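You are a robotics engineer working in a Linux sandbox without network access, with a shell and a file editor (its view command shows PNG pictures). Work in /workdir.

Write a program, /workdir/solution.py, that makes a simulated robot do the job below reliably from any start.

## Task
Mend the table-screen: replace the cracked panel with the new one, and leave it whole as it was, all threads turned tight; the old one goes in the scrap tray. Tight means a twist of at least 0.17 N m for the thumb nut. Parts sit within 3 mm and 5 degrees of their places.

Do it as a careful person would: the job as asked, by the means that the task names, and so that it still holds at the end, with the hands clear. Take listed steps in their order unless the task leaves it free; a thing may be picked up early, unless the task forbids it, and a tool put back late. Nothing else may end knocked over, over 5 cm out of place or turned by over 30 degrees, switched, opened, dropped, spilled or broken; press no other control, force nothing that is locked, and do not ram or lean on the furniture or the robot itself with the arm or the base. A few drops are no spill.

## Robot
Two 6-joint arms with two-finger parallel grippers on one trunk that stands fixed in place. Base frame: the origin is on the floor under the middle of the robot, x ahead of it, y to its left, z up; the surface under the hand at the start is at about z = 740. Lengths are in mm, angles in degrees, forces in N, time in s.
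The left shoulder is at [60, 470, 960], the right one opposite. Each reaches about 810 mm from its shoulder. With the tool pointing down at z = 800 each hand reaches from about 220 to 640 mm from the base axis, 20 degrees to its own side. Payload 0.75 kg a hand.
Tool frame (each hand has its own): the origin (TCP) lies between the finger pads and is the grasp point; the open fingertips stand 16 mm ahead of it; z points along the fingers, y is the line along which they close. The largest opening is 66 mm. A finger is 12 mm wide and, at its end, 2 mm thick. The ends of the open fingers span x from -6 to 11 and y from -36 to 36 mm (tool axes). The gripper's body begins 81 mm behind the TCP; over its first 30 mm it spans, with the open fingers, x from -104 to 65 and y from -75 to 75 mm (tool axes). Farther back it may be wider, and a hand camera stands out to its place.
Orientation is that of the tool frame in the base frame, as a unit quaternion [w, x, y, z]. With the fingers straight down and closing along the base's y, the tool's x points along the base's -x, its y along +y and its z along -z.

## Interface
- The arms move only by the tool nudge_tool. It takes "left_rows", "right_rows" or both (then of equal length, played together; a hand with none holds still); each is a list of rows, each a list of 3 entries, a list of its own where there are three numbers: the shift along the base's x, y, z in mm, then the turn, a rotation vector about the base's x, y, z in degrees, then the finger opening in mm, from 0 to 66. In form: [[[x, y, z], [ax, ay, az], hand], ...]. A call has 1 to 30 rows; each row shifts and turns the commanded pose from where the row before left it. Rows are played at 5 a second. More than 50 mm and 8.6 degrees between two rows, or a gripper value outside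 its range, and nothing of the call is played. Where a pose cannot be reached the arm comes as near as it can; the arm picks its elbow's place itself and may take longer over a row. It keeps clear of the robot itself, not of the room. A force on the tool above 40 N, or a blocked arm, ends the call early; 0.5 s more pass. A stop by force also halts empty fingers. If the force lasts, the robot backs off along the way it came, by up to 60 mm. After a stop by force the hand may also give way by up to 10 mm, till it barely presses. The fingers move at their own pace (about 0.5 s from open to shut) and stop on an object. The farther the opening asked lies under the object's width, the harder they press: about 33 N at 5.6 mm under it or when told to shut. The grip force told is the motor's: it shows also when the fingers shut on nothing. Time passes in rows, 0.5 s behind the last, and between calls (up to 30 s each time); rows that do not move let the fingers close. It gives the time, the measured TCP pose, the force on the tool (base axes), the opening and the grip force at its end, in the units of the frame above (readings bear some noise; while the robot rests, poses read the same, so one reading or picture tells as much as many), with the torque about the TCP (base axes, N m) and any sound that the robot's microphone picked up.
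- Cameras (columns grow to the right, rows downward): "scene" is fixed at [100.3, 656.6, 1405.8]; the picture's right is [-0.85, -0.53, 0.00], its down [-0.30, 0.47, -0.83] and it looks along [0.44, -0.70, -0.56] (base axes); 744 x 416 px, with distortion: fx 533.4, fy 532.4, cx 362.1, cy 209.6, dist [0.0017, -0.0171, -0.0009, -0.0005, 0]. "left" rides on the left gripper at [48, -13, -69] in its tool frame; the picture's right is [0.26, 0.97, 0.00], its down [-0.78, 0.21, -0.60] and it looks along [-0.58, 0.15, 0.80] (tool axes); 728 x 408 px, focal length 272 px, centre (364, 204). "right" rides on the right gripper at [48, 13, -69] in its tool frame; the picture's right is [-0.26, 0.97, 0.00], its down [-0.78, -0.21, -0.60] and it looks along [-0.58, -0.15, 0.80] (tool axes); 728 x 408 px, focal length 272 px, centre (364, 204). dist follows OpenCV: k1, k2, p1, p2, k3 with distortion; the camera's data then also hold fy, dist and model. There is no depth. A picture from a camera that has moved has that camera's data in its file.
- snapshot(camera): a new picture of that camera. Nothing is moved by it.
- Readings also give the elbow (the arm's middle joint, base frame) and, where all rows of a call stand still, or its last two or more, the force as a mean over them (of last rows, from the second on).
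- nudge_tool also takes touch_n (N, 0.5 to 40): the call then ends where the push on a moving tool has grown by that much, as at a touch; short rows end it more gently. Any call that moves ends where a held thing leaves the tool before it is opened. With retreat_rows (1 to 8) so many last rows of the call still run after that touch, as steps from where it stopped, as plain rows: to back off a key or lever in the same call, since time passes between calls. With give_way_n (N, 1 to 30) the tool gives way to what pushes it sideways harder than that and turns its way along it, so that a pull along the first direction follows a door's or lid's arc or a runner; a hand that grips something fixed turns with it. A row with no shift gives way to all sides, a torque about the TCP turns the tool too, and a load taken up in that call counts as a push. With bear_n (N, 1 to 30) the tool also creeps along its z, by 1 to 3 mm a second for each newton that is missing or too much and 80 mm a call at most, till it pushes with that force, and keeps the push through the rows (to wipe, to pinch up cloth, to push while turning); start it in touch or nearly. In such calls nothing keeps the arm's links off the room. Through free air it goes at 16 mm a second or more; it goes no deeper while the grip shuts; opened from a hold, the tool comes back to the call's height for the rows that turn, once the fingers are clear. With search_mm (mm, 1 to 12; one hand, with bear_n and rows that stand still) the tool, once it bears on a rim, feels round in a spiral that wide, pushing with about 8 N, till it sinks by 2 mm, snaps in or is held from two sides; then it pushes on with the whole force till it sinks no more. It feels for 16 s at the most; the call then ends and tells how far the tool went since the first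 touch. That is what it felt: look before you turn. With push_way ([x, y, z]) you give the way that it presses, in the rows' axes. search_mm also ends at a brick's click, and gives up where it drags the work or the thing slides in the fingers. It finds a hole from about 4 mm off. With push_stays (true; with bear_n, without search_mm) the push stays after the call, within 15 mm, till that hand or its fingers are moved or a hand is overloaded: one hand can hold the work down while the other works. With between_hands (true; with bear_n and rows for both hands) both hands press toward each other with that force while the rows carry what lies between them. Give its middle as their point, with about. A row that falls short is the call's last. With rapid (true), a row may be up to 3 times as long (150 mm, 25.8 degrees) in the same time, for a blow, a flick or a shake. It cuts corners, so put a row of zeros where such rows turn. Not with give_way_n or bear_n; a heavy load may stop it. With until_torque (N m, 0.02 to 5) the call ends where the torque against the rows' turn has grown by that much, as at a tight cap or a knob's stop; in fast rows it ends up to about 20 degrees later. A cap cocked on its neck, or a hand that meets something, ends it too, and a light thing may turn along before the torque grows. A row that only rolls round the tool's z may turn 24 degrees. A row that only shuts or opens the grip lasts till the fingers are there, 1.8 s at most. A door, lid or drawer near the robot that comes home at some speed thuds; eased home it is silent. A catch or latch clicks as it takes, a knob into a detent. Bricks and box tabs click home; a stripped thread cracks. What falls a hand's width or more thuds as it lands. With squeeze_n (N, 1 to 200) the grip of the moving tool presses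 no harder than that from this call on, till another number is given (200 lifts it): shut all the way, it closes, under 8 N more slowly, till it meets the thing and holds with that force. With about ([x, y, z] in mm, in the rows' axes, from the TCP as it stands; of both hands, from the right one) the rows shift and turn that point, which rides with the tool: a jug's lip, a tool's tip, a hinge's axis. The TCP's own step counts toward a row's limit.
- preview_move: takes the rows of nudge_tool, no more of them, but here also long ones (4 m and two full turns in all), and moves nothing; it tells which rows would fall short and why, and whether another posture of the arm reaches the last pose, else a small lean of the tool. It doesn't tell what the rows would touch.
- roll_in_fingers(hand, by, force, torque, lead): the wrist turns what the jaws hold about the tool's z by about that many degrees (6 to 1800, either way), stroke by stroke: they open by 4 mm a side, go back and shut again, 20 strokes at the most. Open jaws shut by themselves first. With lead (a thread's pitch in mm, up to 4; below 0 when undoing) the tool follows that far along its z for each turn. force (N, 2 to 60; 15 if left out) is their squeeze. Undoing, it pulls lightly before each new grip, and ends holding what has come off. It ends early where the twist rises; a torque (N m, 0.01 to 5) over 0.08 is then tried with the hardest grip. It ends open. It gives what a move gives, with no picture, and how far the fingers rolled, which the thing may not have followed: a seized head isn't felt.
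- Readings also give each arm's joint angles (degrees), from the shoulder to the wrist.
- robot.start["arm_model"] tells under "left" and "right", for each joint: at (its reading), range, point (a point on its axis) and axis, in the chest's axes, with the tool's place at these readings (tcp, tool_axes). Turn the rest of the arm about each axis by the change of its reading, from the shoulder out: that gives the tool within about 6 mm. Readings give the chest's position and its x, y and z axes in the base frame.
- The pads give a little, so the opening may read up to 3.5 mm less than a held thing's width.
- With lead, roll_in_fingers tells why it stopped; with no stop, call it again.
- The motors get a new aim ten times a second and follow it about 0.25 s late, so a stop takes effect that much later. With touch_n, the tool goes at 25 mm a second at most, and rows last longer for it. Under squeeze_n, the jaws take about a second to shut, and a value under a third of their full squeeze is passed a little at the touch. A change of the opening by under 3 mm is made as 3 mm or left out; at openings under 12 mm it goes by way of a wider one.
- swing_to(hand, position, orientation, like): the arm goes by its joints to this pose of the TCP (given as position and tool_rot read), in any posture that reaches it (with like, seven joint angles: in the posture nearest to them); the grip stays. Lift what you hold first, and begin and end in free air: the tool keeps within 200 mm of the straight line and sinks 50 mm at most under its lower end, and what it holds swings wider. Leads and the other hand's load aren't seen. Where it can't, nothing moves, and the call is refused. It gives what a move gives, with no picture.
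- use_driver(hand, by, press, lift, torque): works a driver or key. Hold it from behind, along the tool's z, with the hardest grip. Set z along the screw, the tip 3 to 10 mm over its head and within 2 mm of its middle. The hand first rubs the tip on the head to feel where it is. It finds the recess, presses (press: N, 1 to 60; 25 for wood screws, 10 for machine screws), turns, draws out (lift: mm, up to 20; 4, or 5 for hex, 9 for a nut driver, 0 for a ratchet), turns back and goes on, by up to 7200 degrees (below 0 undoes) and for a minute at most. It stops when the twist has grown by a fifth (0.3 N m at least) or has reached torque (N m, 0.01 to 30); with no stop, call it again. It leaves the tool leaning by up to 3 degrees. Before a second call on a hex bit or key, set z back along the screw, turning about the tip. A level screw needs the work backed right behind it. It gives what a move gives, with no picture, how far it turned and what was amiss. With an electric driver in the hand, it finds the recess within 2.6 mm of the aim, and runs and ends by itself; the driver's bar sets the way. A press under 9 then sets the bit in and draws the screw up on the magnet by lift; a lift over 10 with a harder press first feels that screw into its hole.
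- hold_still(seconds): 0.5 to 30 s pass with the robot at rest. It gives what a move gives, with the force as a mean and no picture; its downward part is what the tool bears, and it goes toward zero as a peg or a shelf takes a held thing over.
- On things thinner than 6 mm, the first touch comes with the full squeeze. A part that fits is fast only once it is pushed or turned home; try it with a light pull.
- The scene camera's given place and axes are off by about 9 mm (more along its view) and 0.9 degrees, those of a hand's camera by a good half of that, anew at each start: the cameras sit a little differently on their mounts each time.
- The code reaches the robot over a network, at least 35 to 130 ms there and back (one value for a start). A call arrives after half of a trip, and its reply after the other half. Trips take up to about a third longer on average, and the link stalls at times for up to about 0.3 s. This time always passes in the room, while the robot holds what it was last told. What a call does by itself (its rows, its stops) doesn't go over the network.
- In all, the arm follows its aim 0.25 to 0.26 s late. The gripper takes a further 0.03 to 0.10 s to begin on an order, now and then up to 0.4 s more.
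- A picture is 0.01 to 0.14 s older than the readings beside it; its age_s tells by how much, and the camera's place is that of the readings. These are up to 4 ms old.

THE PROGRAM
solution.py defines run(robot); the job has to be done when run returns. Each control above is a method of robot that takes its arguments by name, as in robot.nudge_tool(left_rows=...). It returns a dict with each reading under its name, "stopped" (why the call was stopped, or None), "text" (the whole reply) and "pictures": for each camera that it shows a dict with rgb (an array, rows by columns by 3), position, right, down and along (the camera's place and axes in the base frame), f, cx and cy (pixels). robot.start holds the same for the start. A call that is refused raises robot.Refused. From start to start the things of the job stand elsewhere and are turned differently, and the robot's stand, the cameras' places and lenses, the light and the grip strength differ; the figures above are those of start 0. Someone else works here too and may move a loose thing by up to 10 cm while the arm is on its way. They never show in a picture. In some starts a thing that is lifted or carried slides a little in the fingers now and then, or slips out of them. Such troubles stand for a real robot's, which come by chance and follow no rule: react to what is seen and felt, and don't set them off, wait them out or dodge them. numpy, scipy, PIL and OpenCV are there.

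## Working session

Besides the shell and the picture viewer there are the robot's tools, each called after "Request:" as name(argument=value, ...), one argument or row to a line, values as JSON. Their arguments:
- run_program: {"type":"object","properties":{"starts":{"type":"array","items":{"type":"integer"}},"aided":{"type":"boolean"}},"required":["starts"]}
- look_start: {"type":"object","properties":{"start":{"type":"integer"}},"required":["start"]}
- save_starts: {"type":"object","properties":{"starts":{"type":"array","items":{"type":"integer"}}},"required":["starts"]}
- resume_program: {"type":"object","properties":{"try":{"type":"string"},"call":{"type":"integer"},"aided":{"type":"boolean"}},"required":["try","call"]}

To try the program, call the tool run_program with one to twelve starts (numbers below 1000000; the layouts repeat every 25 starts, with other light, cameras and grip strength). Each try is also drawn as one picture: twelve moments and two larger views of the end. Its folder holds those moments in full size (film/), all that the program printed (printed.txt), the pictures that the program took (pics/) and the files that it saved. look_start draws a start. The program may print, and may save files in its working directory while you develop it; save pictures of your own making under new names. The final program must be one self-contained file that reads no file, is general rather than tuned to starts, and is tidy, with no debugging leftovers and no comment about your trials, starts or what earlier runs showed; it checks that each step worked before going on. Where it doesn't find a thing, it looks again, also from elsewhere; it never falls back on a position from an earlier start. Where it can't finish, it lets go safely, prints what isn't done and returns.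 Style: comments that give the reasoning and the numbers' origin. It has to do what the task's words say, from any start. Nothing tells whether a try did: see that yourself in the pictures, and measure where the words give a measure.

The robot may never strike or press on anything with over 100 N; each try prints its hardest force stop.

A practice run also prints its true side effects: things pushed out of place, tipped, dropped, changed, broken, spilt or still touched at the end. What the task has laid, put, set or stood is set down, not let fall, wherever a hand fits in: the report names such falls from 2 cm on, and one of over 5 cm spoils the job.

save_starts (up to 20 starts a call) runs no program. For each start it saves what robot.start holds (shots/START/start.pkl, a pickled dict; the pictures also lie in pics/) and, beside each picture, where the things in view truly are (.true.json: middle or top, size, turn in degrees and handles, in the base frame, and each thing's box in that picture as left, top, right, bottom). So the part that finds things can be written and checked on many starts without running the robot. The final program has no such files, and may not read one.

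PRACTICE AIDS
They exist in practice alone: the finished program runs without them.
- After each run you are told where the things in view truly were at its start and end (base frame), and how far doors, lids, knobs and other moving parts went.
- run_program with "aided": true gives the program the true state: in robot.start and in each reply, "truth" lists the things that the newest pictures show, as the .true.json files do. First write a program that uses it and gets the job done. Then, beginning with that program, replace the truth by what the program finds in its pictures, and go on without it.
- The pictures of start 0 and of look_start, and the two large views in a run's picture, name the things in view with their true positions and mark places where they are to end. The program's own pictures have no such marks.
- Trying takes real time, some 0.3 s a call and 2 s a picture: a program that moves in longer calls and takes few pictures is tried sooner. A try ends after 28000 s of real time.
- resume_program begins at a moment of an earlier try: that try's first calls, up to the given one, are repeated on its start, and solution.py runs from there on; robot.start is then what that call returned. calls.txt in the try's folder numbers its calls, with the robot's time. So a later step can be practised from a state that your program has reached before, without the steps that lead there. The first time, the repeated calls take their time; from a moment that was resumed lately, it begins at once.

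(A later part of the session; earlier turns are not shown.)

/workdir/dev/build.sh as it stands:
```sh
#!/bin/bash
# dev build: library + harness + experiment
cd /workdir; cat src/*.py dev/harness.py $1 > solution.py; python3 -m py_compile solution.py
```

Request:
run_program(
  starts=[400,401,402,403,404,405,406,407,408,409,410,411],
)

```text
start 400: the program ran to its end; ended at 1217 s after 590 calls; force stops 0; side effects: none; picture: runs/056_start400/film.png
truly, at the start (base frame, mm): new panel middle [382.0, 222.0, 807.0], turned -23.0 degrees; crest rail middle [440.0, 45.0, 894.0], turned -90.0 degrees; thumb nut middle [440.0, 133.0, 899.0], turned -90.0 degrees; thumb nut middle [440.0, -43.0, 899.0], turned -90.0 degrees; cracked panel middle [440.0, 45.0, 819.0], turned -90.0 degrees; scrap tray top [397.0, -201.0, 744.0], turned -91.0 degrees; slotted holder middle [382.0, 222.0, 755.0], turned -23.0 degrees; scrap tray middle [397.0, -201.0, 755.0], turned -91.0 degrees; table screen stand middle [440.0, 45.0, 822.0], turned -90.0 degrees; table screen leaflet middle [614.0, 115.0, 873.0], turned -90.0 degrees
truly, at the end (base frame, mm): new panel middle [428.0, 29.0, 819.0], turned -92.0 degrees; crest rail middle [428.0, 30.0, 894.0], turned -92.0 degrees; thumb nut middle [431.0, 117.0, 899.0], turned 167.0 degrees; thumb nut middle [424.0, -59.0, 899.0], turned 131.0 degrees; cracked panel middle [398.0, -179.0, 747.0], turned -1.0 degrees; scrap tray top [397.0, -201.0, 744.0], turned -91.0 degrees; slotted holder middle [382.0, 223.0, 755.0], turned -23.0 degrees; scrap tray middle [397.0, -201.0, 755.0], turned -91.0 degrees; red t-shirt middle [383.0, 550.0, 770.0], its own corners (two of the hem, then the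 upper outer ends) [[306.0, 571.0, 742.0], [372.0, 521.0, 745.0], [371.0, 464.0, 741.0], [328.0, 639.0, 741.0]], the middle of its top edge [482.0, 525.0, 749.0], 18% lying open
The screen is mended.

start 401: the program ran to its end; ended at 1294 s after 636 calls; force stops 0; side effects: none; picture: runs/056_start401/film.png
truly, at the start (base frame, mm): new panel middle [455.0, 308.0, 807.0], turned 10.0 degrees; crest rail middle [490.0, 95.0, 894.0], turned -90.0 degrees; thumb nut middle [490.0, 183.0, 899.0], turned -90.0 degrees; thumb nut middle [490.0, 7.0, 899.0], turned -90.0 degrees; cracked panel middle [490.0, 95.0, 819.0], turned -90.0 degrees; scrap tray top [421.0, -149.0, 744.0], turned -90.0 degrees; scrap tray middle [421.0, -149.0, 755.0], turned -90.0 degrees; table screen stand middle [490.0, 95.0, 822.0], turned -90.0 degrees; slotted holder middle [455.0, 308.0, 755.0], turned 10.0 degrees
truly, at the end (base frame, mm): new panel middle [490.0, 98.0, 819.0], turned -90.0 degrees; crest rail middle [491.0, 100.0, 894.0], turned -90.0 degrees; thumb nut middle [490.0, 187.0, 899.0], turned 178.0 degrees; thumb nut middle [490.0, 11.0, 899.0], turned 57.0 degrees; cracked panel middle [422.0, -134.0, 747.0], turned -1.0 degrees; scrap tray top [420.0, -157.0, 744.0], turned -91.0 degrees; slotted holder middle [454.0, 308.0, 755.0], turned 10.0 degrees; scrap tray middle [420.0, -157.0, 755.0], turned -91.0 degrees
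The screen is mended.

start 402: the program ran to its end; ended at 1197 s after 436 calls; force stops 0; side effects: screen stand was pushed out of place; picture: runs/056_start402/film.png
truly, at the start (base frame, mm): new panel middle [341.0, 305.0, 807.0], turned 34.0 degrees; crest rail middle [440.0, 95.0, 894.0], turned -90.0 degrees; thumb nut middle [440.0, 183.0, 899.0], turned -90.0 degrees; thumb nut middle [440.0, 7.0, 899.0], turned -90.0 degrees; cracked panel middle [440.0, 95.0, 819.0], turned -90.0 degrees; scrap tray top [432.0, -148.0, 744.0], turned -89.0 degrees; slotted holder middle [341.0, 305.0, 755.0], turned 34.0 degrees; table screen stand middle [440.0, 95.0, 822.0], turned -90.0 degrees; scrap tray middle [432.0, -148.0, 755.0], turned -89.0 degrees; table screen leaflet middle [637.0, 219.0, 873.0], turned -84.0 degrees
truly, at the end (base frame, mm): new panel middle [413.0, 46.0, 819.0], turned -90.0 degrees; crest rail middle [345.0, 71.0, 752.0], turned -90.0 degrees; thumb nut middle [302.0, 140.0, 747.0], turned 134.0 degrees; thumb nut middle [302.0, -10.0, 747.0], turned 22.0 degrees; cracked panel middle [430.0, -129.0, 747.0], turned 1.0 degrees; scrap tray top [431.0, -151.0, 744.0], turned -89.0 degrees; slotted holder middle [341.0, 305.0, 755.0], turned 34.0 degrees; scrap tray middle [431.0, -151.0, 755.0], turned -89.0 degrees
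Trouble: the left arm was stopped in row 5 (left hand): the held thing left the tool; the commanded pose is now the measured one
Trouble: there is no place where the arms reach all of the screen
Trouble: there is no place where the arms reach all of the screen
Trouble: there is no place where the arms reach all of the screen
Trouble: there is no place where the arms reach all of the screen
Trouble: there is no place where the arms reach all of the screen
Trouble: there is no place where the arms reach all of the screen
Trouble: there is no place where the arms reach all of the screen
Trouble: there is no place where the arms reach all of the screen
Trouble: there is no place where the arms reach all of the screen
Trouble: there is no place where the arms reach all of the screen
Trouble: there is no place where the arms reach all of the screen
Not done: the rail isn't on the screen; the screen isn't at its place; the left thumb nut isn't tightened; the right thumb nut isn't tightened

start 403: the program ran to its end; ended at 1246 s after 587 calls; force stops 0; side effects: none; picture: runs/056_start403/film.png
truly, at the start (base frame, mm): new panel middle [341.0, 151.0, 807.0], turned 12.0 degrees; crest rail middle [440.0, -55.0, 894.0], turned -90.0 degrees; thumb nut middle [440.0, 33.0, 899.0], turned -90.0 degrees; thumb nut middle [440.0, -143.0, 899.0], turned -90.0 degrees; cracked panel middle [440.0, -55.0, 819.0], turned -90.0 degrees; scrap tray top [369.0, -302.0, 744.0], turned -91.0 degrees; slotted holder middle [341.0, 151.0, 755.0], turned 12.0 degrees; table screen stand middle [440.0, -55.0, 822.0], turned -90.0 degrees; table screen leaflet middle [614.0, 15.0, 873.0], turned -90.0 degrees; scrap tray middle [369.0, -302.0, 755.0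], turned -91.0 degrees
truly, at the end (base frame, mm): new panel middle [437.0, -54.0, 819.0], turned -88.0 degrees; crest rail middle [438.0, -53.0, 894.0], turned -88.0 degrees; thumb nut middle [435.0, 35.0, 899.0], turned 122.0 degrees; thumb nut middle [440.0, -141.0, 899.0], turned 170.0 degrees; cracked panel middle [368.0, -279.0, 747.0], turned -1.0 degrees; scrap tray top [369.0, -302.0, 744.0], turned -91.0 degrees; red t-shirt middle [383.0, 450.0, 770.0], its own corners (two of the hem, then the upper outer ends) [[306.0, 471.0, 742.0], [372.0, 421.0, 745.0], [371.0, 364.0, 741.0], [328.0, 539.0, 741.0]], the middle of its top edge [482.0, 425.0, 749.0], 18% lying open; scrap tray middle [369.0, -302.0, 755.0], turned -91.0 degrees; slotted holder middle [341.0, 152.0, 755.0], turned 12.0 degrees
The screen is mended.

start 404: the program ran to its end; ended at 1240 s after 591 calls; force stops 0; side effects: none; picture: runs/056_start404/film.png
truly, at the start (base frame, mm): new panel middle [405.0, 278.0, 807.0], turned -1.0 degrees; crest rail middle [490.0, 95.0, 894.0], turned -90.0 degrees; thumb nut middle [490.0, 183.0, 899.0], turned -90.0 degrees; thumb nut middle [490.0, 7.0, 899.0], turned -90.0 degrees; cracked panel middle [490.0, 95.0, 819.0], turned -90.0 degrees; scrap tray top [421.0, -129.0, 744.0], turned -89.0 degrees; slotted holder middle [405.0, 278.0, 755.0], turned -1.0 degrees; table screen stand middle [490.0, 95.0, 822.0], turned -90.0 degrees; scrap tray middle [421.0, -129.0, 755.0], turned -89.0 degrees; table screen leaflet middle [682.0, 194.0, 873.0], turned -97.0 degrees
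truly, at the end (base frame, mm): new panel middle [484.0, 98.0, 819.0], turned -89.0 degrees; crest rail middle [484.0, 97.0, 894.0], turned -89.0 degrees; thumb nut middle [481.0, 186.0, 899.0], turned 59.0 degrees; thumb nut middle [486.0, 10.0, 899.0], turned 6.0 degrees; cracked panel middle [422.0, -106.0, 747.0], turned 1.0 degrees; scrap tray top [421.0, -129.0, 744.0], turned -89.0 degrees; slotted holder middle [405.0, 278.0, 755.0], turned -1.0 degrees; scrap tray middle [421.0, -129.0, 755.0], turned -89.0 degrees
The screen is mended.

start 405: the program ran to its end; ended at 1227 s after 609 calls; force stops 0; side effects: none; picture: runs/056_start405/film.png
truly, at the start (base frame, mm): new panel middle [380.0, 229.0, 807.0], turned -7.0 degrees; crest rail middle [440.0, 45.0, 894.0], turned -90.0 degrees; thumb nut middle [440.0, 133.0, 899.0], turned -90.0 degrees; thumb nut middle [440.0, -43.0, 899.0], turned -90.0 degrees; cracked panel middle [440.0, 45.0, 819.0], turned -90.0 degrees; scrap tray top [401.0, -197.0, 744.0], turned -92.0 degrees; slotted holder middle [380.0, 229.0, 755.0], turned -7.0 degrees; table screen stand middle [440.0, 45.0, 822.0], turned -90.0 degrees; table screen leaflet middle [606.0, 168.0, 873.0], turned -90.0 degrees; scrap tray middle [401.0, -197.0, 755.0], turned -92.0 degrees; red t-shirt middle [383.0, 550.0, 770.0], its own corners (two of the hem, then the upper outer ends) [[306.0, 571.0, 742.0], [372.0, 521.0, 745.0], [371.0, 464.0, 741.0], [328.0, 639.0, 741.0]], the middle of its top edge [482.0, 525.0, 749.0], 18% lying open
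truly, at the end (base frame, mm): new panel middle [440.0, 47.0, 819.0], turned -90.0 degrees; crest rail middle [441.0, 48.0, 894.0], turned 90.0 degrees; thumb nut middle [440.0, 136.0, 899.0], turned 151.0 degrees; thumb nut middle [440.0, -40.0, 899.0], turned 145.0 degrees; cracked panel middle [399.0, -174.0, 747.0], turned -2.0 degrees; scrap tray top [401.0, -197.0, 744.0], turned -92.0 degrees; slotted holder middle [380.0, 229.0, 755.0], turned -7.0 degrees; scrap tray middle [401.0, -197.0, 755.0], turned -92.0 degrees; red t-shirt middle [383.0, 550.0, 770.0], its own corners (two of the hem, then the upper outer ends) [[306.0, 571.0, 742.0], [372.0, 521.0, 745.0], [371.0, 464.0, 741.0], [328.0, 639.0, 741.0]], the middle of its top edge [482.0, 525.0, 749.0], 18% lying open
The screen is mended.

start 406: the program ran to its end; ended at 1388 s after 659 calls; force stops 0; side effects: none; picture: runs/056_start406/film.png
truly, at the start (base frame, mm): new panel middle [429.0, 141.0, 807.0], turned -9.0 degrees; crest rail middle [440.0, -55.0, 894.0], turned -90.0 degrees; thumb nut middle [440.0, 33.0, 899.0], turned -90.0 degrees; thumb nut middle [440.0, -143.0, 899.0], turned -90.0 degrees; cracked panel middle [440.0, -55.0, 819.0], turned -90.0 degrees; scrap tray top [366.0, -268.0, 744.0], turned -91.0 degrees; scrap tray middle [366.0, -268.0, 755.0], turned -91.0 degrees; slotted holder middle [429.0, 141.0, 755.0], turned -9.0 degrees; table screen stand middle [440.0, -55.0, 822.0], turned -90.0 degrees; table screen leaflet middle [637.0, 34.0, 873.0], turned -94.0 degrees
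truly, at the end (base frame, mm): new panel middle [434.0, -56.0, 819.0], turned -89.0 degrees; crest rail middle [434.0, -55.0, 894.0], turned -89.0 degrees; thumb nut middle [432.0, 33.0, 899.0], turned 145.0 degrees; thumb nut middle [434.0, -143.0, 899.0], turned -37.0 degrees; cracked panel middle [366.0, -246.0, 747.0], turned -1.0 degrees; scrap tray top [366.0, -268.0, 744.0], turned -91.0 degrees; scrap tray middle [366.0, -268.0, 755.0], turned -91.0 degrees; red t-shirt middle [383.0, 450.0, 770.0], its own corners (two of the hem, then the upper outer ends) [[306.0, 471.0, 742.0], [372.0, 421.0, 745.0], [371.0, 364.0, 741.0], [328.0, 539.0, 741.0]], the middle of its top edge [482.0, 425.0, 749.0], 18% lying open; slotted holder middle [429.0, 141.0, 755.0], turned -9.0 degrees
Trouble: the new panel isn't seen where it should be
Trouble: the new panel isn't seen where it should be
Trouble: the new panel isn't seen where it should be
The screen is mended.

start 407: the program ran to its end; ended at 998 s after 403 calls; force stops 0; side effects: screen stand was pushed out of place; picture: runs/056_start407/film.png
truly, at the start (base frame, mm): new panel middle [376.0, 268.0, 807.0], turned -4.0 degrees; crest rail middle [440.0, 95.0, 894.0], turned -90.0 degrees; thumb nut middle [440.0, 183.0, 899.0], turned -90.0 degrees; thumb nut middle [440.0, 7.0, 899.0], turned -90.0 degrees; cracked panel middle [440.0, 95.0, 819.0], turned -90.0 degrees; scrap tray top [375.0, -139.0, 744.0], turned -86.0 degrees; scrap tray middle [375.0, -139.0, 755.0], turned -86.0 degrees; table screen stand middle [440.0, 95.0, 822.0], turned -90.0 degrees; slotted holder middle [376.0, 268.0, 755.0], turned -4.0 degrees; table screen leaflet middle [656.0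, 174.0, 873.0], turned -103.0 degrees
truly, at the end (base frame, mm): new panel middle [364.0, 96.0, 819.0], turned -86.0 degrees; crest rail middle [364.0, 96.0, 894.0], turned -86.0 degrees; thumb nut middle [275.0, 167.0, 747.0], turned -136.0 degrees; thumb nut middle [365.0, 377.0, 747.0], turned 20.0 degrees; cracked panel middle [375.0, -116.0, 747.0], turned 4.0 degrees; scrap tray top [375.0, -139.0, 744.0], turned -86.0 degrees; slotted holder middle [376.0, 268.0, 755.0], turned -4.0 degrees; table screen stand middle [364.0, 97.0, 822.0], turned -85.0 degrees; scrap tray middle [375.0, -139.0, 755.0], turned -86.0 degrees; red t-shirt middle [383.0, 600.0, 770.0], its own corners (two of the hem, then the upper outer ends) [[306.0, 621.0, 742.0], [372.0, 571.0, 745.0], [371.0, 514.0, 741.0], [328.0, 689.0, 741.0]], the middle of its top edge [482.0, 575.0, 749.0], 18% lying open
Trouble: there is no place where the arms reach all of the screen
Trouble: there is no place where the arms reach all of the screen
Trouble: there is no place where the arms reach all of the screen
Trouble: there is no place where the arms reach all of the screen
Trouble: there is no place where the arms reach all of the screen
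Trouble: there is no place where the arms reach all of the screen
Trouble: there is no place where the arms reach all of the screen
Trouble: there is no place where the arms reach all of the screen
Trouble: there is no place where the arms reach all of the screen
Trouble: there is no place where the arms reach all of the screen
Trouble: there is no place where the arms reach all of the screen
Trouble: there is no place where the arms reach all of the screen
Not done: the screen isn't at its place; the left thumb nut isn't tightened; the right thumb nut isn't tightened

start 408: the program ran to its end; ended at 1350 s after 650 calls; force stops 0; side effects: none; picture: runs/056_start408/film.png
truly, at the start (base frame, mm): new panel middle [377.0, 276.0, 807.0], turned 4.0 degrees; crest rail middle [440.0, 95.0, 894.0], turned -90.0 degrees; thumb nut middle [440.0, 183.0, 899.0], turned -90.0 degrees; thumb nut middle [440.0, 7.0, 899.0], turned -90.0 degrees; cracked panel middle [440.0, 95.0, 819.0], turned -90.0 degrees; scrap tray top [426.0, -142.0, 744.0], turned -93.0 degrees; scrap tray middle [426.0, -142.0, 755.0], turned -93.0 degrees; table screen stand middle [440.0, 95.0, 822.0], turned -90.0 degrees; slotted holder middle [377.0, 276.0, 755.0], turned 4.0 degrees; table screen leaflet middle [614.0, 193.0, 873.0], turned -93.0 degrees
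truly, at the end (base frame, mm): new panel middle [439.0, 94.0, 819.0], turned -89.0 degrees; crest rail middle [438.0, 95.0, 894.0], turned -89.0 degrees; thumb nut middle [437.0, 183.0, 899.0], turned -120.0 degrees; thumb nut middle [440.0, 7.0, 899.0], turned -160.0 degrees; cracked panel middle [426.0, -119.0, 747.0], turned -3.0 degrees; scrap tray top [426.0, -142.0, 744.0], turned -93.0 degrees; slotted holder middle [377.0, 276.0, 755.0], turned 4.0 degrees; scrap tray middle [426.0, -142.0, 755.0], turned -93.0 degrees; table screen stand middle [438.0, 95.0, 822.0], turned -89.0 degrees
The screen is mended.

start 409: the program ran to its end; ended at 1230 s after 635 calls; force stops 0; side effects: none; picture: runs/056_start409/film.png
truly, at the start (base frame, mm): new panel middle [384.0, 214.0, 807.0], turned -10.0 degrees; crest rail middle [440.0, 45.0, 894.0], turned -90.0 degrees; thumb nut middle [440.0, 133.0, 899.0], turned -90.0 degrees; thumb nut middle [440.0, -43.0, 899.0], turned -90.0 degrees; cracked panel middle [440.0, 45.0, 819.0], turned -90.0 degrees; scrap tray top [373.0, -176.0, 744.0], turned -87.0 degrees; slotted holder middle [384.0, 214.0, 755.0], turned -10.0 degrees; table screen stand middle [440.0, 45.0, 822.0], turned -90.0 degrees; scrap tray middle [373.0, -176.0, 755.0], turned -87.0 degrees; table screen leaflet middle [628.0, 183.0, 873.0], turned -98.0 degrees
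truly, at the end (base frame, mm): new panel middle [443.0, 47.0, 819.0], turned -90.0 degrees; crest rail middle [442.0, 47.0, 894.0], turned -90.0 degrees; thumb nut middle [443.0, 135.0, 899.0], turned -33.0 degrees; thumb nut middle [442.0, -41.0, 899.0], turned -7.0 degrees; cracked panel middle [370.0, -159.0, 747.0], turned 2.0 degrees; scrap tray top [372.0, -181.0, 744.0], turned -88.0 degrees; slotted holder middle [384.0, 215.0, 755.0], turned -10.0 degrees; scrap tray middle [372.0, -181.0, 755.0], turned -88.0 degrees
The screen is mended.

start 410: the program ran to its end; ended at 1266 s after 618 calls; force stops 0; side effects: none; picture: runs/056_start410/film.png
truly, at the start (base frame, mm): new panel middle [409.0, 220.0, 807.0], turned -13.0 degrees; crest rail middle [440.0, -5.0, 894.0], turned -90.0 degrees; thumb nut middle [440.0, 83.0, 899.0], turned -90.0 degrees; thumb nut middle [440.0, -93.0, 899.0], turned -90.0 degrees; cracked panel middle [440.0, -5.0, 819.0], turned -90.0 degrees; scrap tray top [386.0, -234.0, 744.0], turned -96.0 degrees; table screen stand middle [440.0, -5.0, 822.0], turned -90.0 degrees; slotted holder middle [409.0, 220.0, 755.0], turned -13.0 degrees; scrap tray middle [386.0, -234.0, 755.0], turned -96.0 degrees; table screen leaflet middle [610.0, 94.0, 873.0], turned -87.0 degrees
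truly, at the end (base frame, mm): new panel middle [442.0, -4.0, 819.0], turned -88.0 degrees; crest rail middle [442.0, -4.0, 894.0], turned -89.0 degrees; thumb nut middle [440.0, 83.0, 899.0], turned 125.0 degrees; thumb nut middle [445.0, -93.0, 899.0], turned -35.0 degrees; cracked panel middle [392.0, -212.0, 747.0], turned -6.0 degrees; scrap tray top [386.0, -233.0, 744.0], turned -96.0 degrees; scrap tray middle [386.0, -233.0, 755.0], turned -96.0 degrees; red t-shirt middle [383.0, 500.0, 770.0], its own corners (two of the hem, then the upper outer ends) [[306.0, 521.0, 742.0], [372.0, 471.0, 745.0], [371.0, 414.0, 741.0], [328.0, 589.0, 741.0]], the middle of its top edge [481.0, 475.0, 749.0], 18% lying open; slotted holder middle [409.0, 220.0, 755.0], turned -13.0 degrees
Trouble: the right arm was stopped in row 13 (right hand): the held thing left the tool; the commanded pose is now the measured one
The screen is mended.

start 411: the program ran to its end; ended at 1400 s after 685 calls; force stops 0; side effects: none; picture: runs/056_start411/film.png
truly, at the start (base frame, mm): new panel middle [393.0, 316.0, 807.0], turned 5.0 degrees; crest rail middle [440.0, 145.0, 894.0], turned -90.0 degrees; thumb nut middle [440.0, 233.0, 899.0], turned -90.0 degrees; thumb nut middle [440.0, 57.0, 899.0], turned -90.0 degrees; cracked panel middle [440.0, 145.0, 819.0], turned -90.0 degrees; scrap tray top [391.0, -90.0, 744.0], turned -96.0 degrees; scrap tray middle [391.0, -90.0, 755.0], turned -96.0 degrees; table screen stand middle [440.0, 145.0, 822.0], turned -90.0 degrees; slotted holder middle [393.0, 316.0, 755.0], turned 5.0 degrees; table screen leaflet middle [612.0, 237.0, 873.0], turned -87.0 degrees
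truly, at the end (base frame, mm): new panel middle [433.0, 145.0, 819.0], turned -88.0 degrees; crest rail middle [433.0, 145.0, 894.0], turned -88.0 degrees; thumb nut middle [429.0, 233.0, 899.0], turned 81.0 degrees; thumb nut middle [436.0, 57.0, 899.0], turned 110.0 degrees; cracked panel middle [393.0, -70.0, 747.0], turned 174.0 degrees; scrap tray top [391.0, -92.0, 744.0], turned -96.0 degrees; slotted holder middle [393.0, 316.0, 755.0], turned 5.0 degrees; table screen stand middle [433.0, 145.0, 822.0], turned -88.0 degrees; scrap tray middle [391.0, -92.0, 755.0], turned -96.0 degrees
Trouble: the left arm was stopped in row 6 (left hand): the held thing left the tool; the commanded pose is now the measured one
The screen is mended.
```

View /workdir/runs/056_start407/film.png

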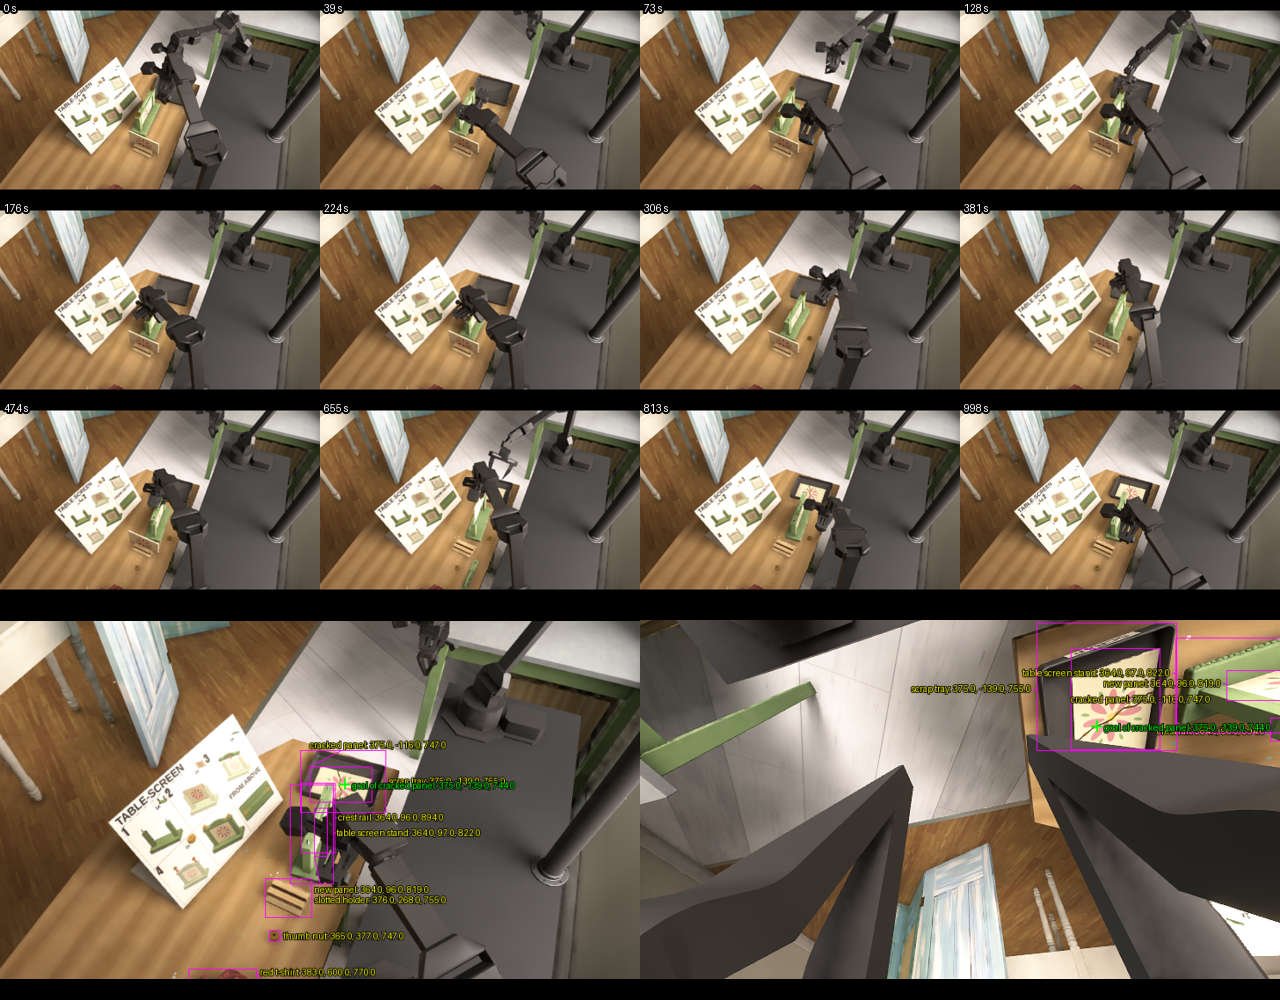

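```bash
cd /workdir; ls runs/056_start407 runs/056_start407/pics | head -150 | tr '\n' ' '; cat dev/pics.py; cat dev/harness.py; cat dev/e7.py
```

```text
runs/056_start407: calls.txt film film.png pics printed.txt solution.py  runs/056_start407/pics: 000_left.json 000_left.png 000_right.json 000_right.png 000_scene.json 000_scene.png 003_left.json 003_left.png 005_left.json 005_left.png 010_right.json 010_right.png 012_right.json 012_right.png 016_left.json 016_left.png 019_left.json 019_left.png 022_left.json 022_left.png 025_left.json 025_left.png 029_right.json 029_right.png 033_right.json 033_right.png 036_right.json 036_right.png 040_left.json 040_left.png 044_right.json 044_right.png 050_right.json 050_right.png 055_right.json 055_right.png 057_right.json 057_right.png 060_right.json 060_right.png 065_right.json 065_right.png 069_left.json 069_left.png 073_left.json 073_left.png 077_left.json 077_left.png 082_left.json 082_left.png 088_left.json 088_left.png 095_left.json 095_left.png 101_left.json 101_left.png 107_left.json 107_left.png 115_left.json 115_left.png 120_left.json 120_left.png 129_left.json 129_left.png 141_left.json 141_left.png 144_left.json 144_left.png 147_left.json 147_left.png 154_left.json 154_left.png 158_left.json 158_left.png 163_left.json 163_left.png 172_left.json 172_left.png 179_left.json 179_left.png 185_left.json 185_left.png 191_left.json 191_left.png 196_left.json 196_left.png 205_left.json 205_left.png 211_left.json 211_left.png 223_left.json 223_left.png 225_left.json 225_left.png 228_left.json 228_left.png 233_left.json 233_left.png 248_left.json 248_left.png 251_right.json 251_right.png 253_right.json 253_right.png 256_right.json 256_right.png 264_right.json 264_right.png 275_right.json 275_right.png 278_left.json 278_left.png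 283_left.json 283_left.png 293_right.json 293_right.png 296_right.json 296_right.png 299_right.json 299_right.png 301_right.json 301_right.png 304_right.json 304_right.png 308_right.json 308_right.png 310_right.json 310_right.png 312_right.json 312_right.png 316_right.json 316_right.png 319_left.json 319_left.png 323_left.json 323_left.png 331_right.json 331_right.png 335_right.json 335_right.png 338_right.json import cv2,numpy as np,sys
d=sys.argv[1]; import glob
ims=[]
for n in sys.argv[2:]:
    f=glob.glob(f'{d}/pics/{int(n):03d}_*.png')[0]; im=cv2.imread(f); cv2.putText(im,f.split('/')[-1],(4,400),0,.6,(0,255,255),1); ims.append(im)
if len(ims)%2: ims.append(ims[0]*0)
cv2.imwrite('/tmp/g.png',np.vstack([np.hstack(ims[i:i+2]) for i in range(0,len(ims),2)]))
# ---- development harness ----
import pickle, time, os, sys
np.set_printoptions(precision=2,suppress=True,linewidth=220)
class Rec:
    def __init__(s,robot,n=0): s.r=robot; s.start=robot.start; s.Refused=robot.Refused; s.n=n; s.time=robot.start.get('time',0); s.truth=robot.start.get('truth')
    def __getattr__(s,name):
        if name.startswith('_') or name=='r': raise AttributeError(name)
        def call(**k):
            s.n+=1; r=getattr(s.r,name)(**k); s.time=r.get('time',s.time); s.last=r
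            if r.get('truth'): s.truth=r['truth']
            CALLS.append((s.n,name,{a:b for a,b in k.items()},{a:b for a,b in r.items() if a not in('pictures','text','truth')},[l for l in r['text'].split('\n') if not l.startswith(('left','right','time:','chest'))]))
            return r
        return call
    def __getstate__(s): return dict(n=s.n,time=s.time)
    def __setstate__(s,d): s.__dict__.update(d)
AB={'left thumb nut':'nutL','right thumb nut':'nutR','cracked panel':'old','new panel':'new','scrap tray':'tray'}
CALLS=[]; LAGS=[]; DEV={}
def log(*a):
    with open('log.txt','a') as f: print(f"[{DEV['rec'].n} {DEV['rec'].time:.0f}s]",*a,file=f)
def short(M): return f"({M[0,3]:.1f},{M[1,3]:.1f},{M[2,3]:.1f}|{' '.join('%.1f'%v for v in turn_of(M[:3,:3]))})"
def truth(name):
    t=DEV['rec'].truth or []; t=t if isinstance(t,list) else t['things']
    return [(x['centre'],x.get('yaw'),x.get('tilt')) for x in t if x['name']==name and 'centre' in x]
def overlay(scene,arm,shot,things,text=''):
    im=np.uint8(shot.rgb).copy(); o,own=scene.outline(arm,shot,things)
    if len(own):
        way,found=shot.find_edges(o,2)
        for p,w,f in zip(o.pixels,way,found): cv2.circle(im,tuple(np.int32(p*16)),14,(0,0,255) if f and abs(w)<1.2 else (255,0,0),-1,cv2.LINE_AA,4)
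    cv2.putText(im,text,(4,400),0,.42,(255,255,0),1,cv2.LINE_AA); return im
_fit=Scene.fit
def fit_logged(self,arm,shot,things,*a,**k):
    n=DEV['rec'].n; DEV['k']=DEV.get('k',0)+1; tag=f"{n:04d}_{DEV['k']%100:02d}{arm.name[0]}"
    if DEV.get('dump',True):
        for a_ in self.arms: a_.first_shot=None
        keep=self.__dict__.pop('shot',None)
        pickle.dump((self,self.arms.index(arm),[self.things.index(t) for t in things],cv2.imencode('.png',np.uint8(shot.rgb))[1]),open(f'L{tag}.pkl','wb'))
        self.shot=keep
    t=time.process_time(); sh=_fit(self,arm,shot,things,*a,**k)
    txt=('%.2f ' if sh else 'FAIL %.2f ')%self.share+' '.join(f"{AB.get(t.name,t.name)}:{v:.2f}/{self.seen[t]:.0f}" for t,v in self.shares.items() if self.seen[t]>0)
    if DEV.get('verbose',True): log('  fit',arm.name[0],txt,f's{self.surprise:.1f}',*[f'{AB.get(t.name,t.name)}{short(t.pose)}' for t in things if not isinstance(t.parent,Thing)])
    cv2.imwrite(f'L{tag}.jpg',overlay(self,arm,shot,things,tag+' '+txt)[...,::-1],[1,88]); return sh
Scene.fit=fit_logged
_follow=Arm.follow
def follow_logged(self,path,*a,**k):
    _follow(self,path,*a,**k)
    if DEV.get('moves'): log('  move',self.name[0],len(path),'miss',between(self.tool_at(path[-1]),self.world()))
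Arm.follow=follow_logged
def finish(): pickle.dump((CALLS,LAGS),open('calls.pkl','wb'))
def checkpoint(obj,name):
    sc=getattr(obj,'scene',obj); keep=sc.__dict__.pop('shot',None)
    pickle.dump(obj,open(f'ck_{name}.pkl','wb')); sc.shot=keep; log('CHECKPOINT',name)
def restore(robot,path):
    class U(pickle.Unpickler):
        def find_class(s,m,n): return globals()[n] if n in globals() and not m.startswith(('numpy','scipy','builtins')) else super().find_class(m,n)
    obj=U(open(path,'rb')).load(); rec=getattr(obj,'scene',obj).robot
    if robot is not None: rec.r=robot; rec.start=robot.start; rec.Refused=robot.Refused; rec.truth=robot.start.get('truth')
    if hasattr(obj,'nuts') and not hasattr(obj.stand,'fallen'):
        for t in obj.scene.things: t.fallen=False; t.shelves=[obj.stand,obj.holder] if t in obj.nuts else []
    obj.__dict__.setdefault('put_off',set())
    for t in obj.scene.things: t.lies=NUT_LIES if t in obj.nuts else RAIL_LIES if t is obj.rail else ()
    for a in getattr(obj,'arms',[]): a.__dict__.setdefault('missed',[])
    if hasattr(obj,'leaflet'): obj.leaflet.shape=leaflet_shape()
    DEV['rec']=rec; return obj
def register():
    import types
    m=sys.modules['solmod']=types.ModuleType('solmod')
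    for n,c in list(globals().items()):
        if isinstance(c,type) and c.__module__==__name__: c.__module__='solmod'; setattr(m,n,c)
real_run=run
def run(robot):
    register()
    try: exp(robot)
    except Exception as e:
        import traceback; log(traceback.format_exc()); print('CRASH',repr(e)[:150])
    finally: finish()

def report(job,*names):
    log('EST',*[f"{t.name}{short(t.world())}" for t in job.scene.things if t.placed() and t.name in names])
def report(job):
    log('EST',*[f"{AB.get(t.name,t.name)}{short(t.world())}" for t in job.scene.things if t.placed() and t.parent is None and t.name not in('leaflet','holder')])
STOP=open('/workdir/dev/stop.txt').read().split()
DROPS=eval(open('/workdir/dev/drops.txt').read() or '{}')
class Stop(BaseException): pass
def begin_step(job,step):
    DEV['steps']=DEV.get('steps',0)+1; DEV['job']=job
    if step[0].__name__ in STOP and DEV['steps']>1: raise Stop
    checkpoint(job,f"{DEV['rec'].n}"); log('STEP',step[0].__name__,*[getattr(a,'name','') for a in step[1:]])
def note_trouble(job,e):
    import traceback
    if not isinstance(e,Trouble): log(traceback.format_exc())
    log('TROUBLE',e); DEV['troubles']=DEV.get('troubles',0)+1; job.shaken=True; checkpoint(job,f"{DEV['rec'].n}t")
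    if DEV['troubles']>(6 if DROPS else 4) and not os.path.exists('/workdir/dev/nolimit'): raise Stop
_travel=Worker.travel
def travel_dropping(self,arm,goal):
    thing=self.held(arm)
    if thing is not None:
        count=self.__dict__.setdefault('carries',{}); key=AB.get(thing.name,thing.name)+('+' if self.new.parent is self.stand else '-'); count[key]=count.get(key,0)+1
        if key in DROPS and count[key]==1:
            path=self.route(arm,goal) or self.route(arm,goal,8)
            part=DROPS[key] if DROPS[key] is not None else np.random.default_rng().uniform(*((0.1,0.5) if '+' in key else (0.3,0.9)))
            arm.follow(path[:max(1,int(part*len(path)))]); log('TEST DROP',key,part,short(thing.world()))
            w=arm.width; arm.grip(min(66,w+12)); arm.grip(0); raise Trouble('test drop')
    _travel(self,arm,goal)
Worker.travel=travel_dropping
def exp(robot):
    global Job
    if robot.start.get('time',0)>0:
        job=restore(robot,open('/workdir/dev/resume.txt').read().strip())
        real=Job
        def once(r):
            global Job
            Job=real; return job
        Job=once
    else:
        DEV['rec']=Rec(robot)
        if 'by_new' in DROPS:
            c=truth('new panel'); key=DROPS['by_new'].get(tuple(int(v) for v in c[0][0][:2])) if c else None
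            DROPS.clear(); DROPS.update({k:None for k in (key or '').split()}); log('DROPS',DROPS)
    try: real_run(DEV['rec'])
    except Stop: print('stopped')
    report(DEV['job'])
```

View /workdir/runs/056_start402/film.png

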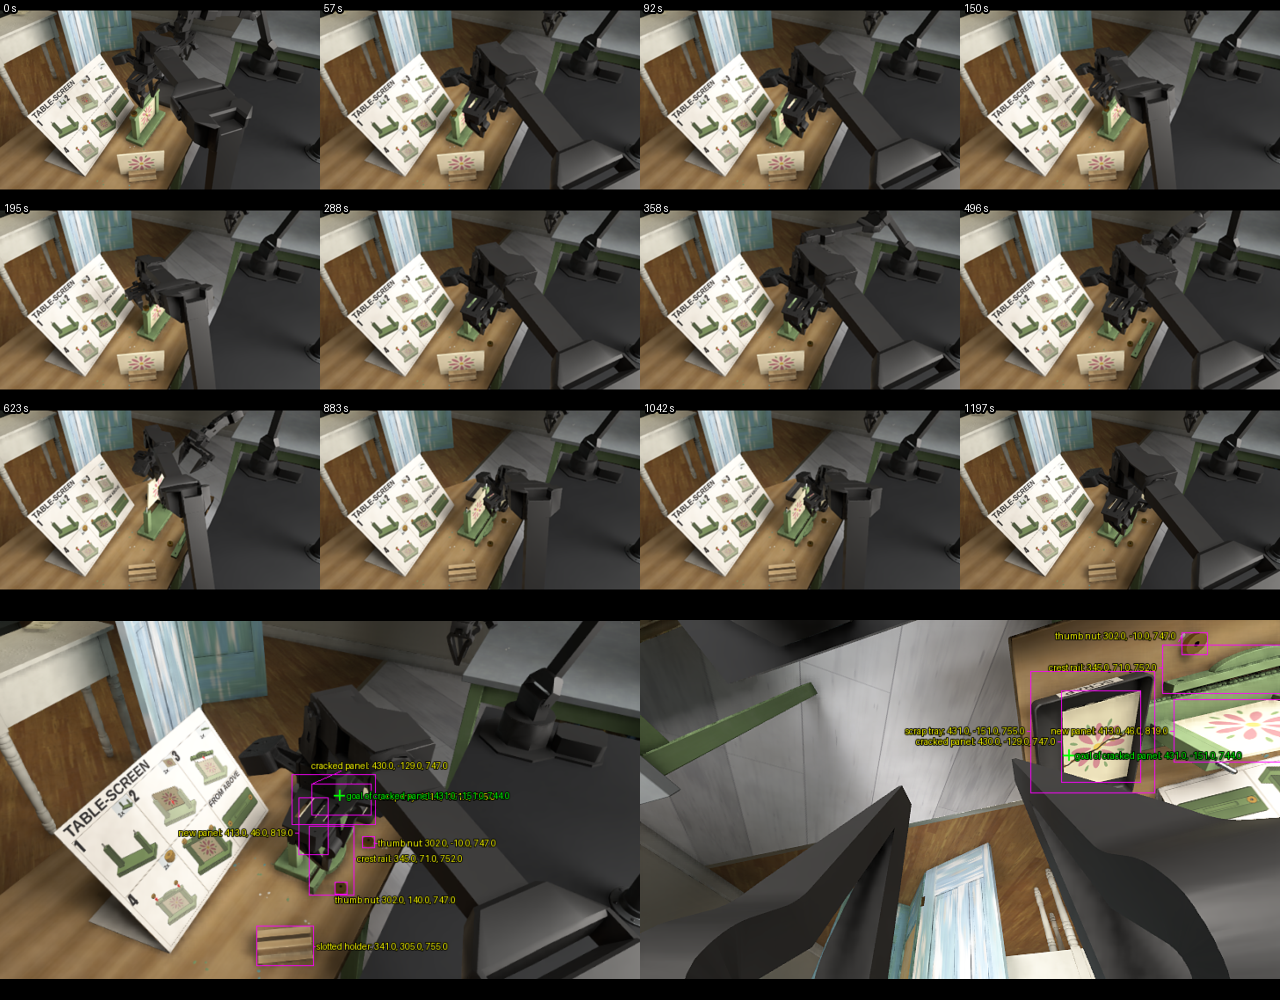

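```bash
cd /workdir; grep -n "swing_to" runs/056_start406/calls.txt | tr '\n' ' '; ls runs/056_start406/pics/*.png | sed 's/.*\///; s/.png//' | tr '\n' ' '; echo; grep snapshot runs/056_start406/calls.txt | awk '{print $1":"$2}' | sed -n 48,100p | tr '\n' ' '
```

```text
1:1 2.1 s swing_to 7:7 7.6 s swing_to 000_left 000_right 000_scene 003_left 005_left 010_right 012_right 016_right 020_right 023_right 027_left 030_left 034_right 037_right 041_left 045_right 050_right 055_right 057_right 060_right 065_right 069_left 073_left 081_left 088_left 094_left 103_left 112_left 118_left 124_left 133_left 140_left 152_left 156_right 160_right 165_right 169_right 175_right 182_right 188_right 195_right 200_right 206_right 213_right 224_right 228_right 231_right 236_right 248_right 250_right 253_right 256_right 265_right 276_right 280_left 284_left 285_left 294_right 297_left 301_left 302_left 311_right 314_left 318_left 319_left 328_right 331_left 335_left 336_left 345_right 347_right 350_right 354_right 360_right 363_right 365_right 367_right 371_right 375_right 378_right 385_left 388_left 391_left 394_left 398_left 401_left 403_left 405_left 407_left 409_left 413_left 417_left 420_left 422_left 428_left 430_left 433_left 440_left 445_left 450_left 457_left 463_left 469_left 475_right 478_right 480_right 485_right 488_right 491_right 497_right 502_right 510_right 517_right 524_left 527_left 534_right 538_right 545_right 551_right 583_right 607_right 612_left 615_right 618_right 624_left 631_left 665_left 690_left 695_right 698_right 702_right 708_right 713_right 
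216:514.5 219:522.2 227:544.1 238:570.7 241:579.5 245:590.3 246:591.1 254:609.0 257:618.5 261:629.3 262:630.0 270:647.9 273:657.0 277:668.3 278:669.1 286:686.7 289:696.7 293:708.4 294:709.1 302:739.4 304:747.8 307:753.6 310:757.4 316:766.3 319:774.4 321:779.5 323:785.0 327:791.3 330:805.0 333:815.2 340:834.1 342:843.2 345:848.7 348:853.4 352:859.9 355:865.3 357:868.1 359:872.0 361:875.5 363:879.2 367:884.7 370:897.5 373:905.8 375:908.6 381:923.6 383:926.8 386:930.9 392:939.8 397:950.0 402:961.7 409:975.5 415:988.2 420:999.7 
```

```bash
cd /workdir; sed -i "s/(6 if DROPS else 4)/(6 if DROPS else 2)/" dev/e7.py; dev/build.sh dev/e7.py; OMP_NUM_THREADS=1 python3 dev/pics.py runs/056_start406 280 284 285 294 301 345
```

```text
(no output)
```

View /tmp/g.png

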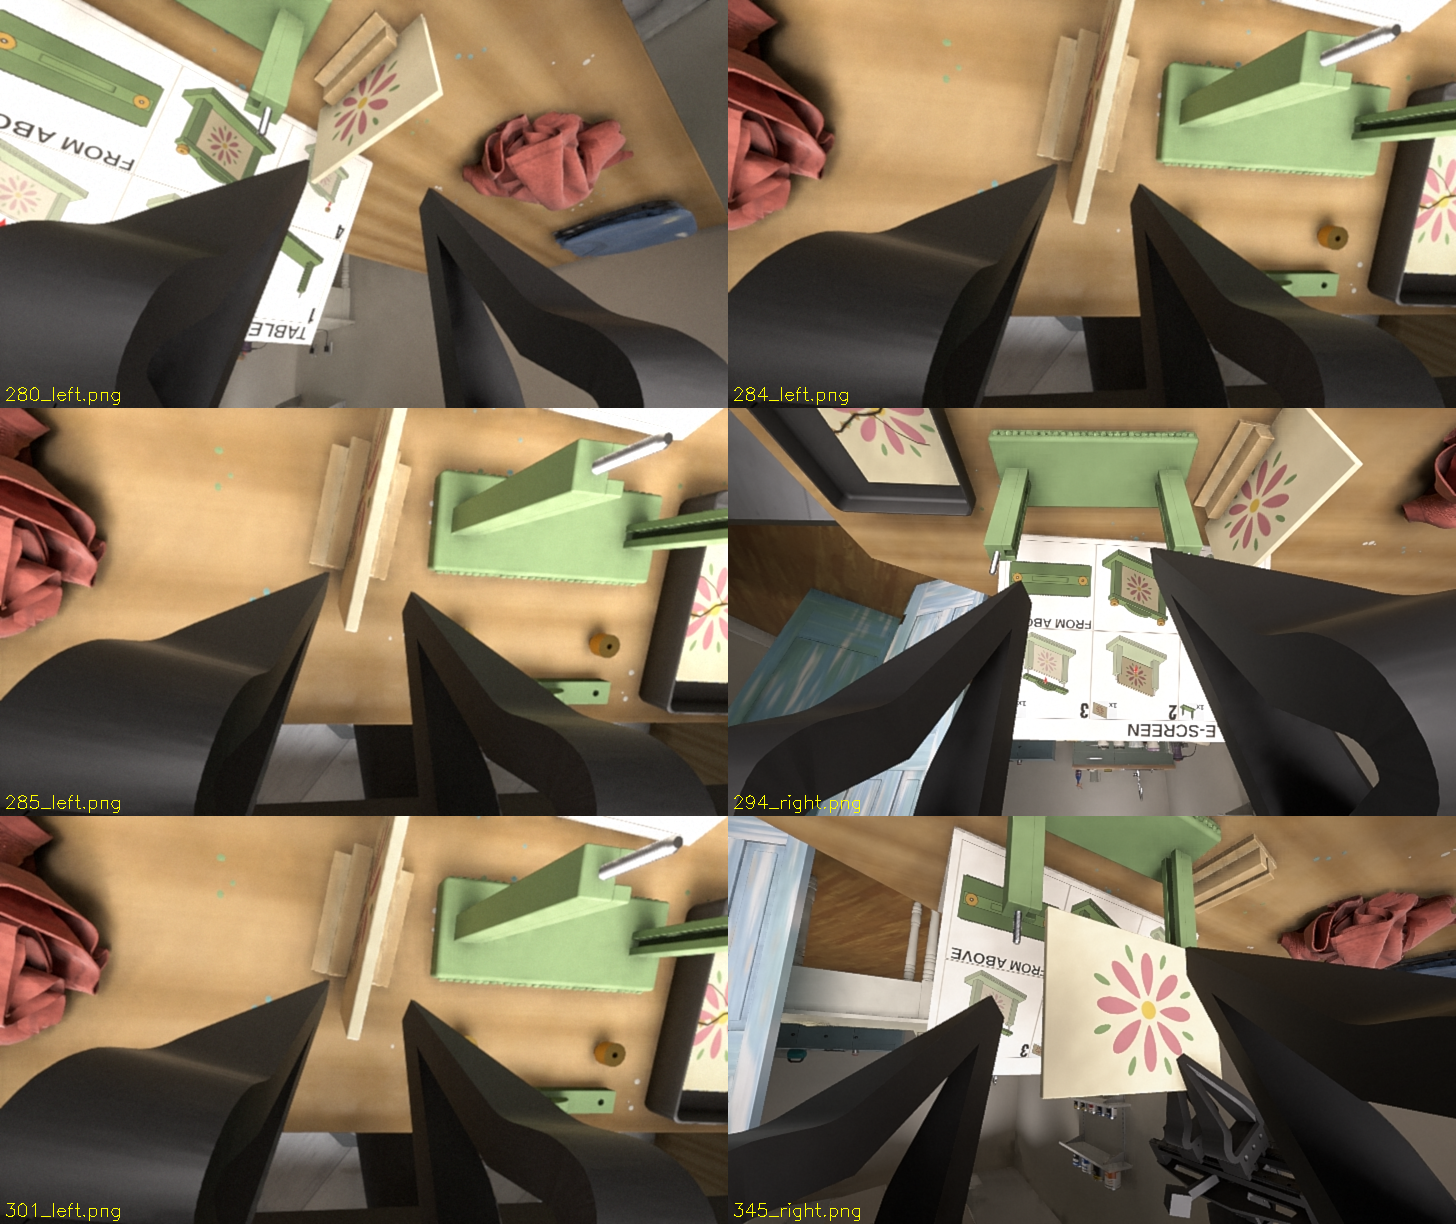

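```bash
cd /workdir; echo "set_in" > /tmp/x; cat dev/stop.txt; echo "start_nut" > dev/stop.txt; dev/build.sh dev/e7.py
```

```text
(no output)
```

Request:
run_program(
  starts=[402,406,407],
  aided=true,
)

```text
start 402: the program ran to its end; ended at 808 s after 323 calls; force stops 0; side effects: screen stand was pushed out of place; screen nut0 is still touched; picture: runs/057_start402/film.png
truly, at the start (base frame, mm): new panel middle [341.0, 305.0, 807.0], turned 34.0 degrees; crest rail middle [440.0, 95.0, 894.0], turned -90.0 degrees; thumb nut middle [440.0, 183.0, 899.0], turned -90.0 degrees; thumb nut middle [440.0, 7.0, 899.0], turned -90.0 degrees; cracked panel middle [440.0, 95.0, 819.0], turned -90.0 degrees; scrap tray top [432.0, -148.0, 744.0], turned -89.0 degrees; slotted holder middle [341.0, 305.0, 755.0], turned 34.0 degrees; table screen stand middle [440.0, 95.0, 822.0], turned -90.0 degrees; scrap tray middle [432.0, -148.0, 755.0], turned -89.0 degrees; table screen leaflet middle [637.0, 219.0, 873.0], turned -84.0 degrees
truly, at the end (base frame, mm): new panel middle [407.0, 50.0, 819.0], turned -89.0 degrees; crest rail middle [408.0, 52.0, 894.0], turned -89.0 degrees; thumb nut middle [292.0, 137.0, 786.0], turned 109.0 degrees; thumb nut middle [301.0, -11.0, 747.0], turned 23.0 degrees; cracked panel middle [432.0, -126.0, 747.0], turned 1.0 degrees; scrap tray top [432.0, -148.0, 744.0], turned -89.0 degrees; table screen stand middle [407.0, 51.0, 822.0], turned -89.0 degrees; slotted holder middle [341.0, 305.0, 755.0], turned 34.0 degrees; scrap tray middle [432.0, -148.0, 755.0], turned -89.0 degrees; table screen leaflet middle [637.0, 219.0, 873.0], turned -84.0 degrees
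stopped

start 406: the program ran to its end; ended at 942 s after 370 calls; force stops 0; side effects: screen nut0 is still touched; picture: runs/057_start406/film.png
truly, at the start (base frame, mm): new panel middle [429.0, 141.0, 807.0], turned -9.0 degrees; crest rail middle [440.0, -55.0, 894.0], turned -90.0 degrees; thumb nut middle [440.0, 33.0, 899.0], turned -90.0 degrees; thumb nut middle [440.0, -143.0, 899.0], turned -90.0 degrees; cracked panel middle [440.0, -55.0, 819.0], turned -90.0 degrees; scrap tray top [366.0, -268.0, 744.0], turned -91.0 degrees; scrap tray middle [366.0, -268.0, 755.0], turned -91.0 degrees; slotted holder middle [429.0, 141.0, 755.0], turned -9.0 degrees; table screen stand middle [440.0, -55.0, 822.0], turned -90.0 degrees; table screen leaflet middle [637.0, 34.0, 873.0], turned -94.0 degrees
truly, at the end (base frame, mm): new panel middle [431.0, -37.0, 819.0], turned -91.0 degrees; crest rail middle [431.0, -36.0, 894.0], turned -91.0 degrees; thumb nut middle [322.0, 39.0, 787.0], turned 132.0 degrees; thumb nut middle [320.0, -120.0, 747.0], turned 64.0 degrees; cracked panel middle [364.0, -246.0, 747.0], turned -1.0 degrees; scrap tray top [366.0, -268.0, 744.0], turned -91.0 degrees; table screen stand middle [430.0, -36.0, 822.0], turned -91.0 degrees; slotted holder middle [429.0, 141.0, 755.0], turned -9.0 degrees; table screen leaflet middle [637.0, 34.0, 873.0], turned -94.0 degrees; scrap tray middle [366.0, -268.0, 755.0], turned -91.0 degrees; red t-shirt middle [383.0, 450.0, 770.0], its own corners (two of the hem, then the upper outer ends) [[306.0, 471.0, 742.0], [372.0, 421.0, 745.0], [371.0, 364.0, 741.0], [328.0, 539.0, 741.0]], the middle of its top edge [482.0, 425.0, 749.0], 18% lying open
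Trouble: the new panel isn't seen where it should be
Trouble: the rail isn't seen where it should be
stopped

start 407: the program ran to its end; ended at 921 s after 361 calls; force stops 0; side effects: screen stand was pushed out of place; screen nut0 is still touched; picture: runs/057_start407/film.png
truly, at the start (base frame, mm): new panel middle [376.0, 268.0, 807.0], turned -4.0 degrees; crest rail middle [440.0, 95.0, 894.0], turned -90.0 degrees; thumb nut middle [440.0, 183.0, 899.0], turned -90.0 degrees; thumb nut middle [440.0, 7.0, 899.0], turned -90.0 degrees; cracked panel middle [440.0, 95.0, 819.0], turned -90.0 degrees; scrap tray top [375.0, -139.0, 744.0], turned -86.0 degrees; scrap tray middle [375.0, -139.0, 755.0], turned -86.0 degrees; table screen stand middle [440.0, 95.0, 822.0], turned -90.0 degrees; slotted holder middle [376.0, 268.0, 755.0], turned -4.0 degrees; table screen leaflet middle [656.0, 174.0, 873.0], turned -103.0 degrees
truly, at the end (base frame, mm): new panel middle [372.0, 97.0, 819.0], turned -90.0 degrees; crest rail middle [372.0, 97.0, 894.0], turned -90.0 degrees; thumb nut middle [267.0, 177.0, 787.0], turned 40.0 degrees; cracked panel middle [371.0, -116.0, 747.0], turned 4.0 degrees; scrap tray top [375.0, -139.0, 744.0], turned -86.0 degrees; table screen stand middle [372.0, 98.0, 822.0], turned -90.0 degrees; slotted holder middle [376.0, 268.0, 755.0], turned -4.0 degrees; scrap tray middle [375.0, -139.0, 755.0], turned -86.0 degrees; table screen leaflet middle [656.0, 174.0, 873.0], turned -103.0 degrees; red t-shirt middle [383.0, 600.0, 770.0], its own corners (two of the hem, then the upper outer ends) [[306.0, 621.0, 742.0], [372.0, 571.0, 745.0], [371.0, 514.0, 741.0], [328.0, 689.0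, 741.0]], the middle of its top edge [482.0, 575.0, 749.0], 18% lying open
stopped
```

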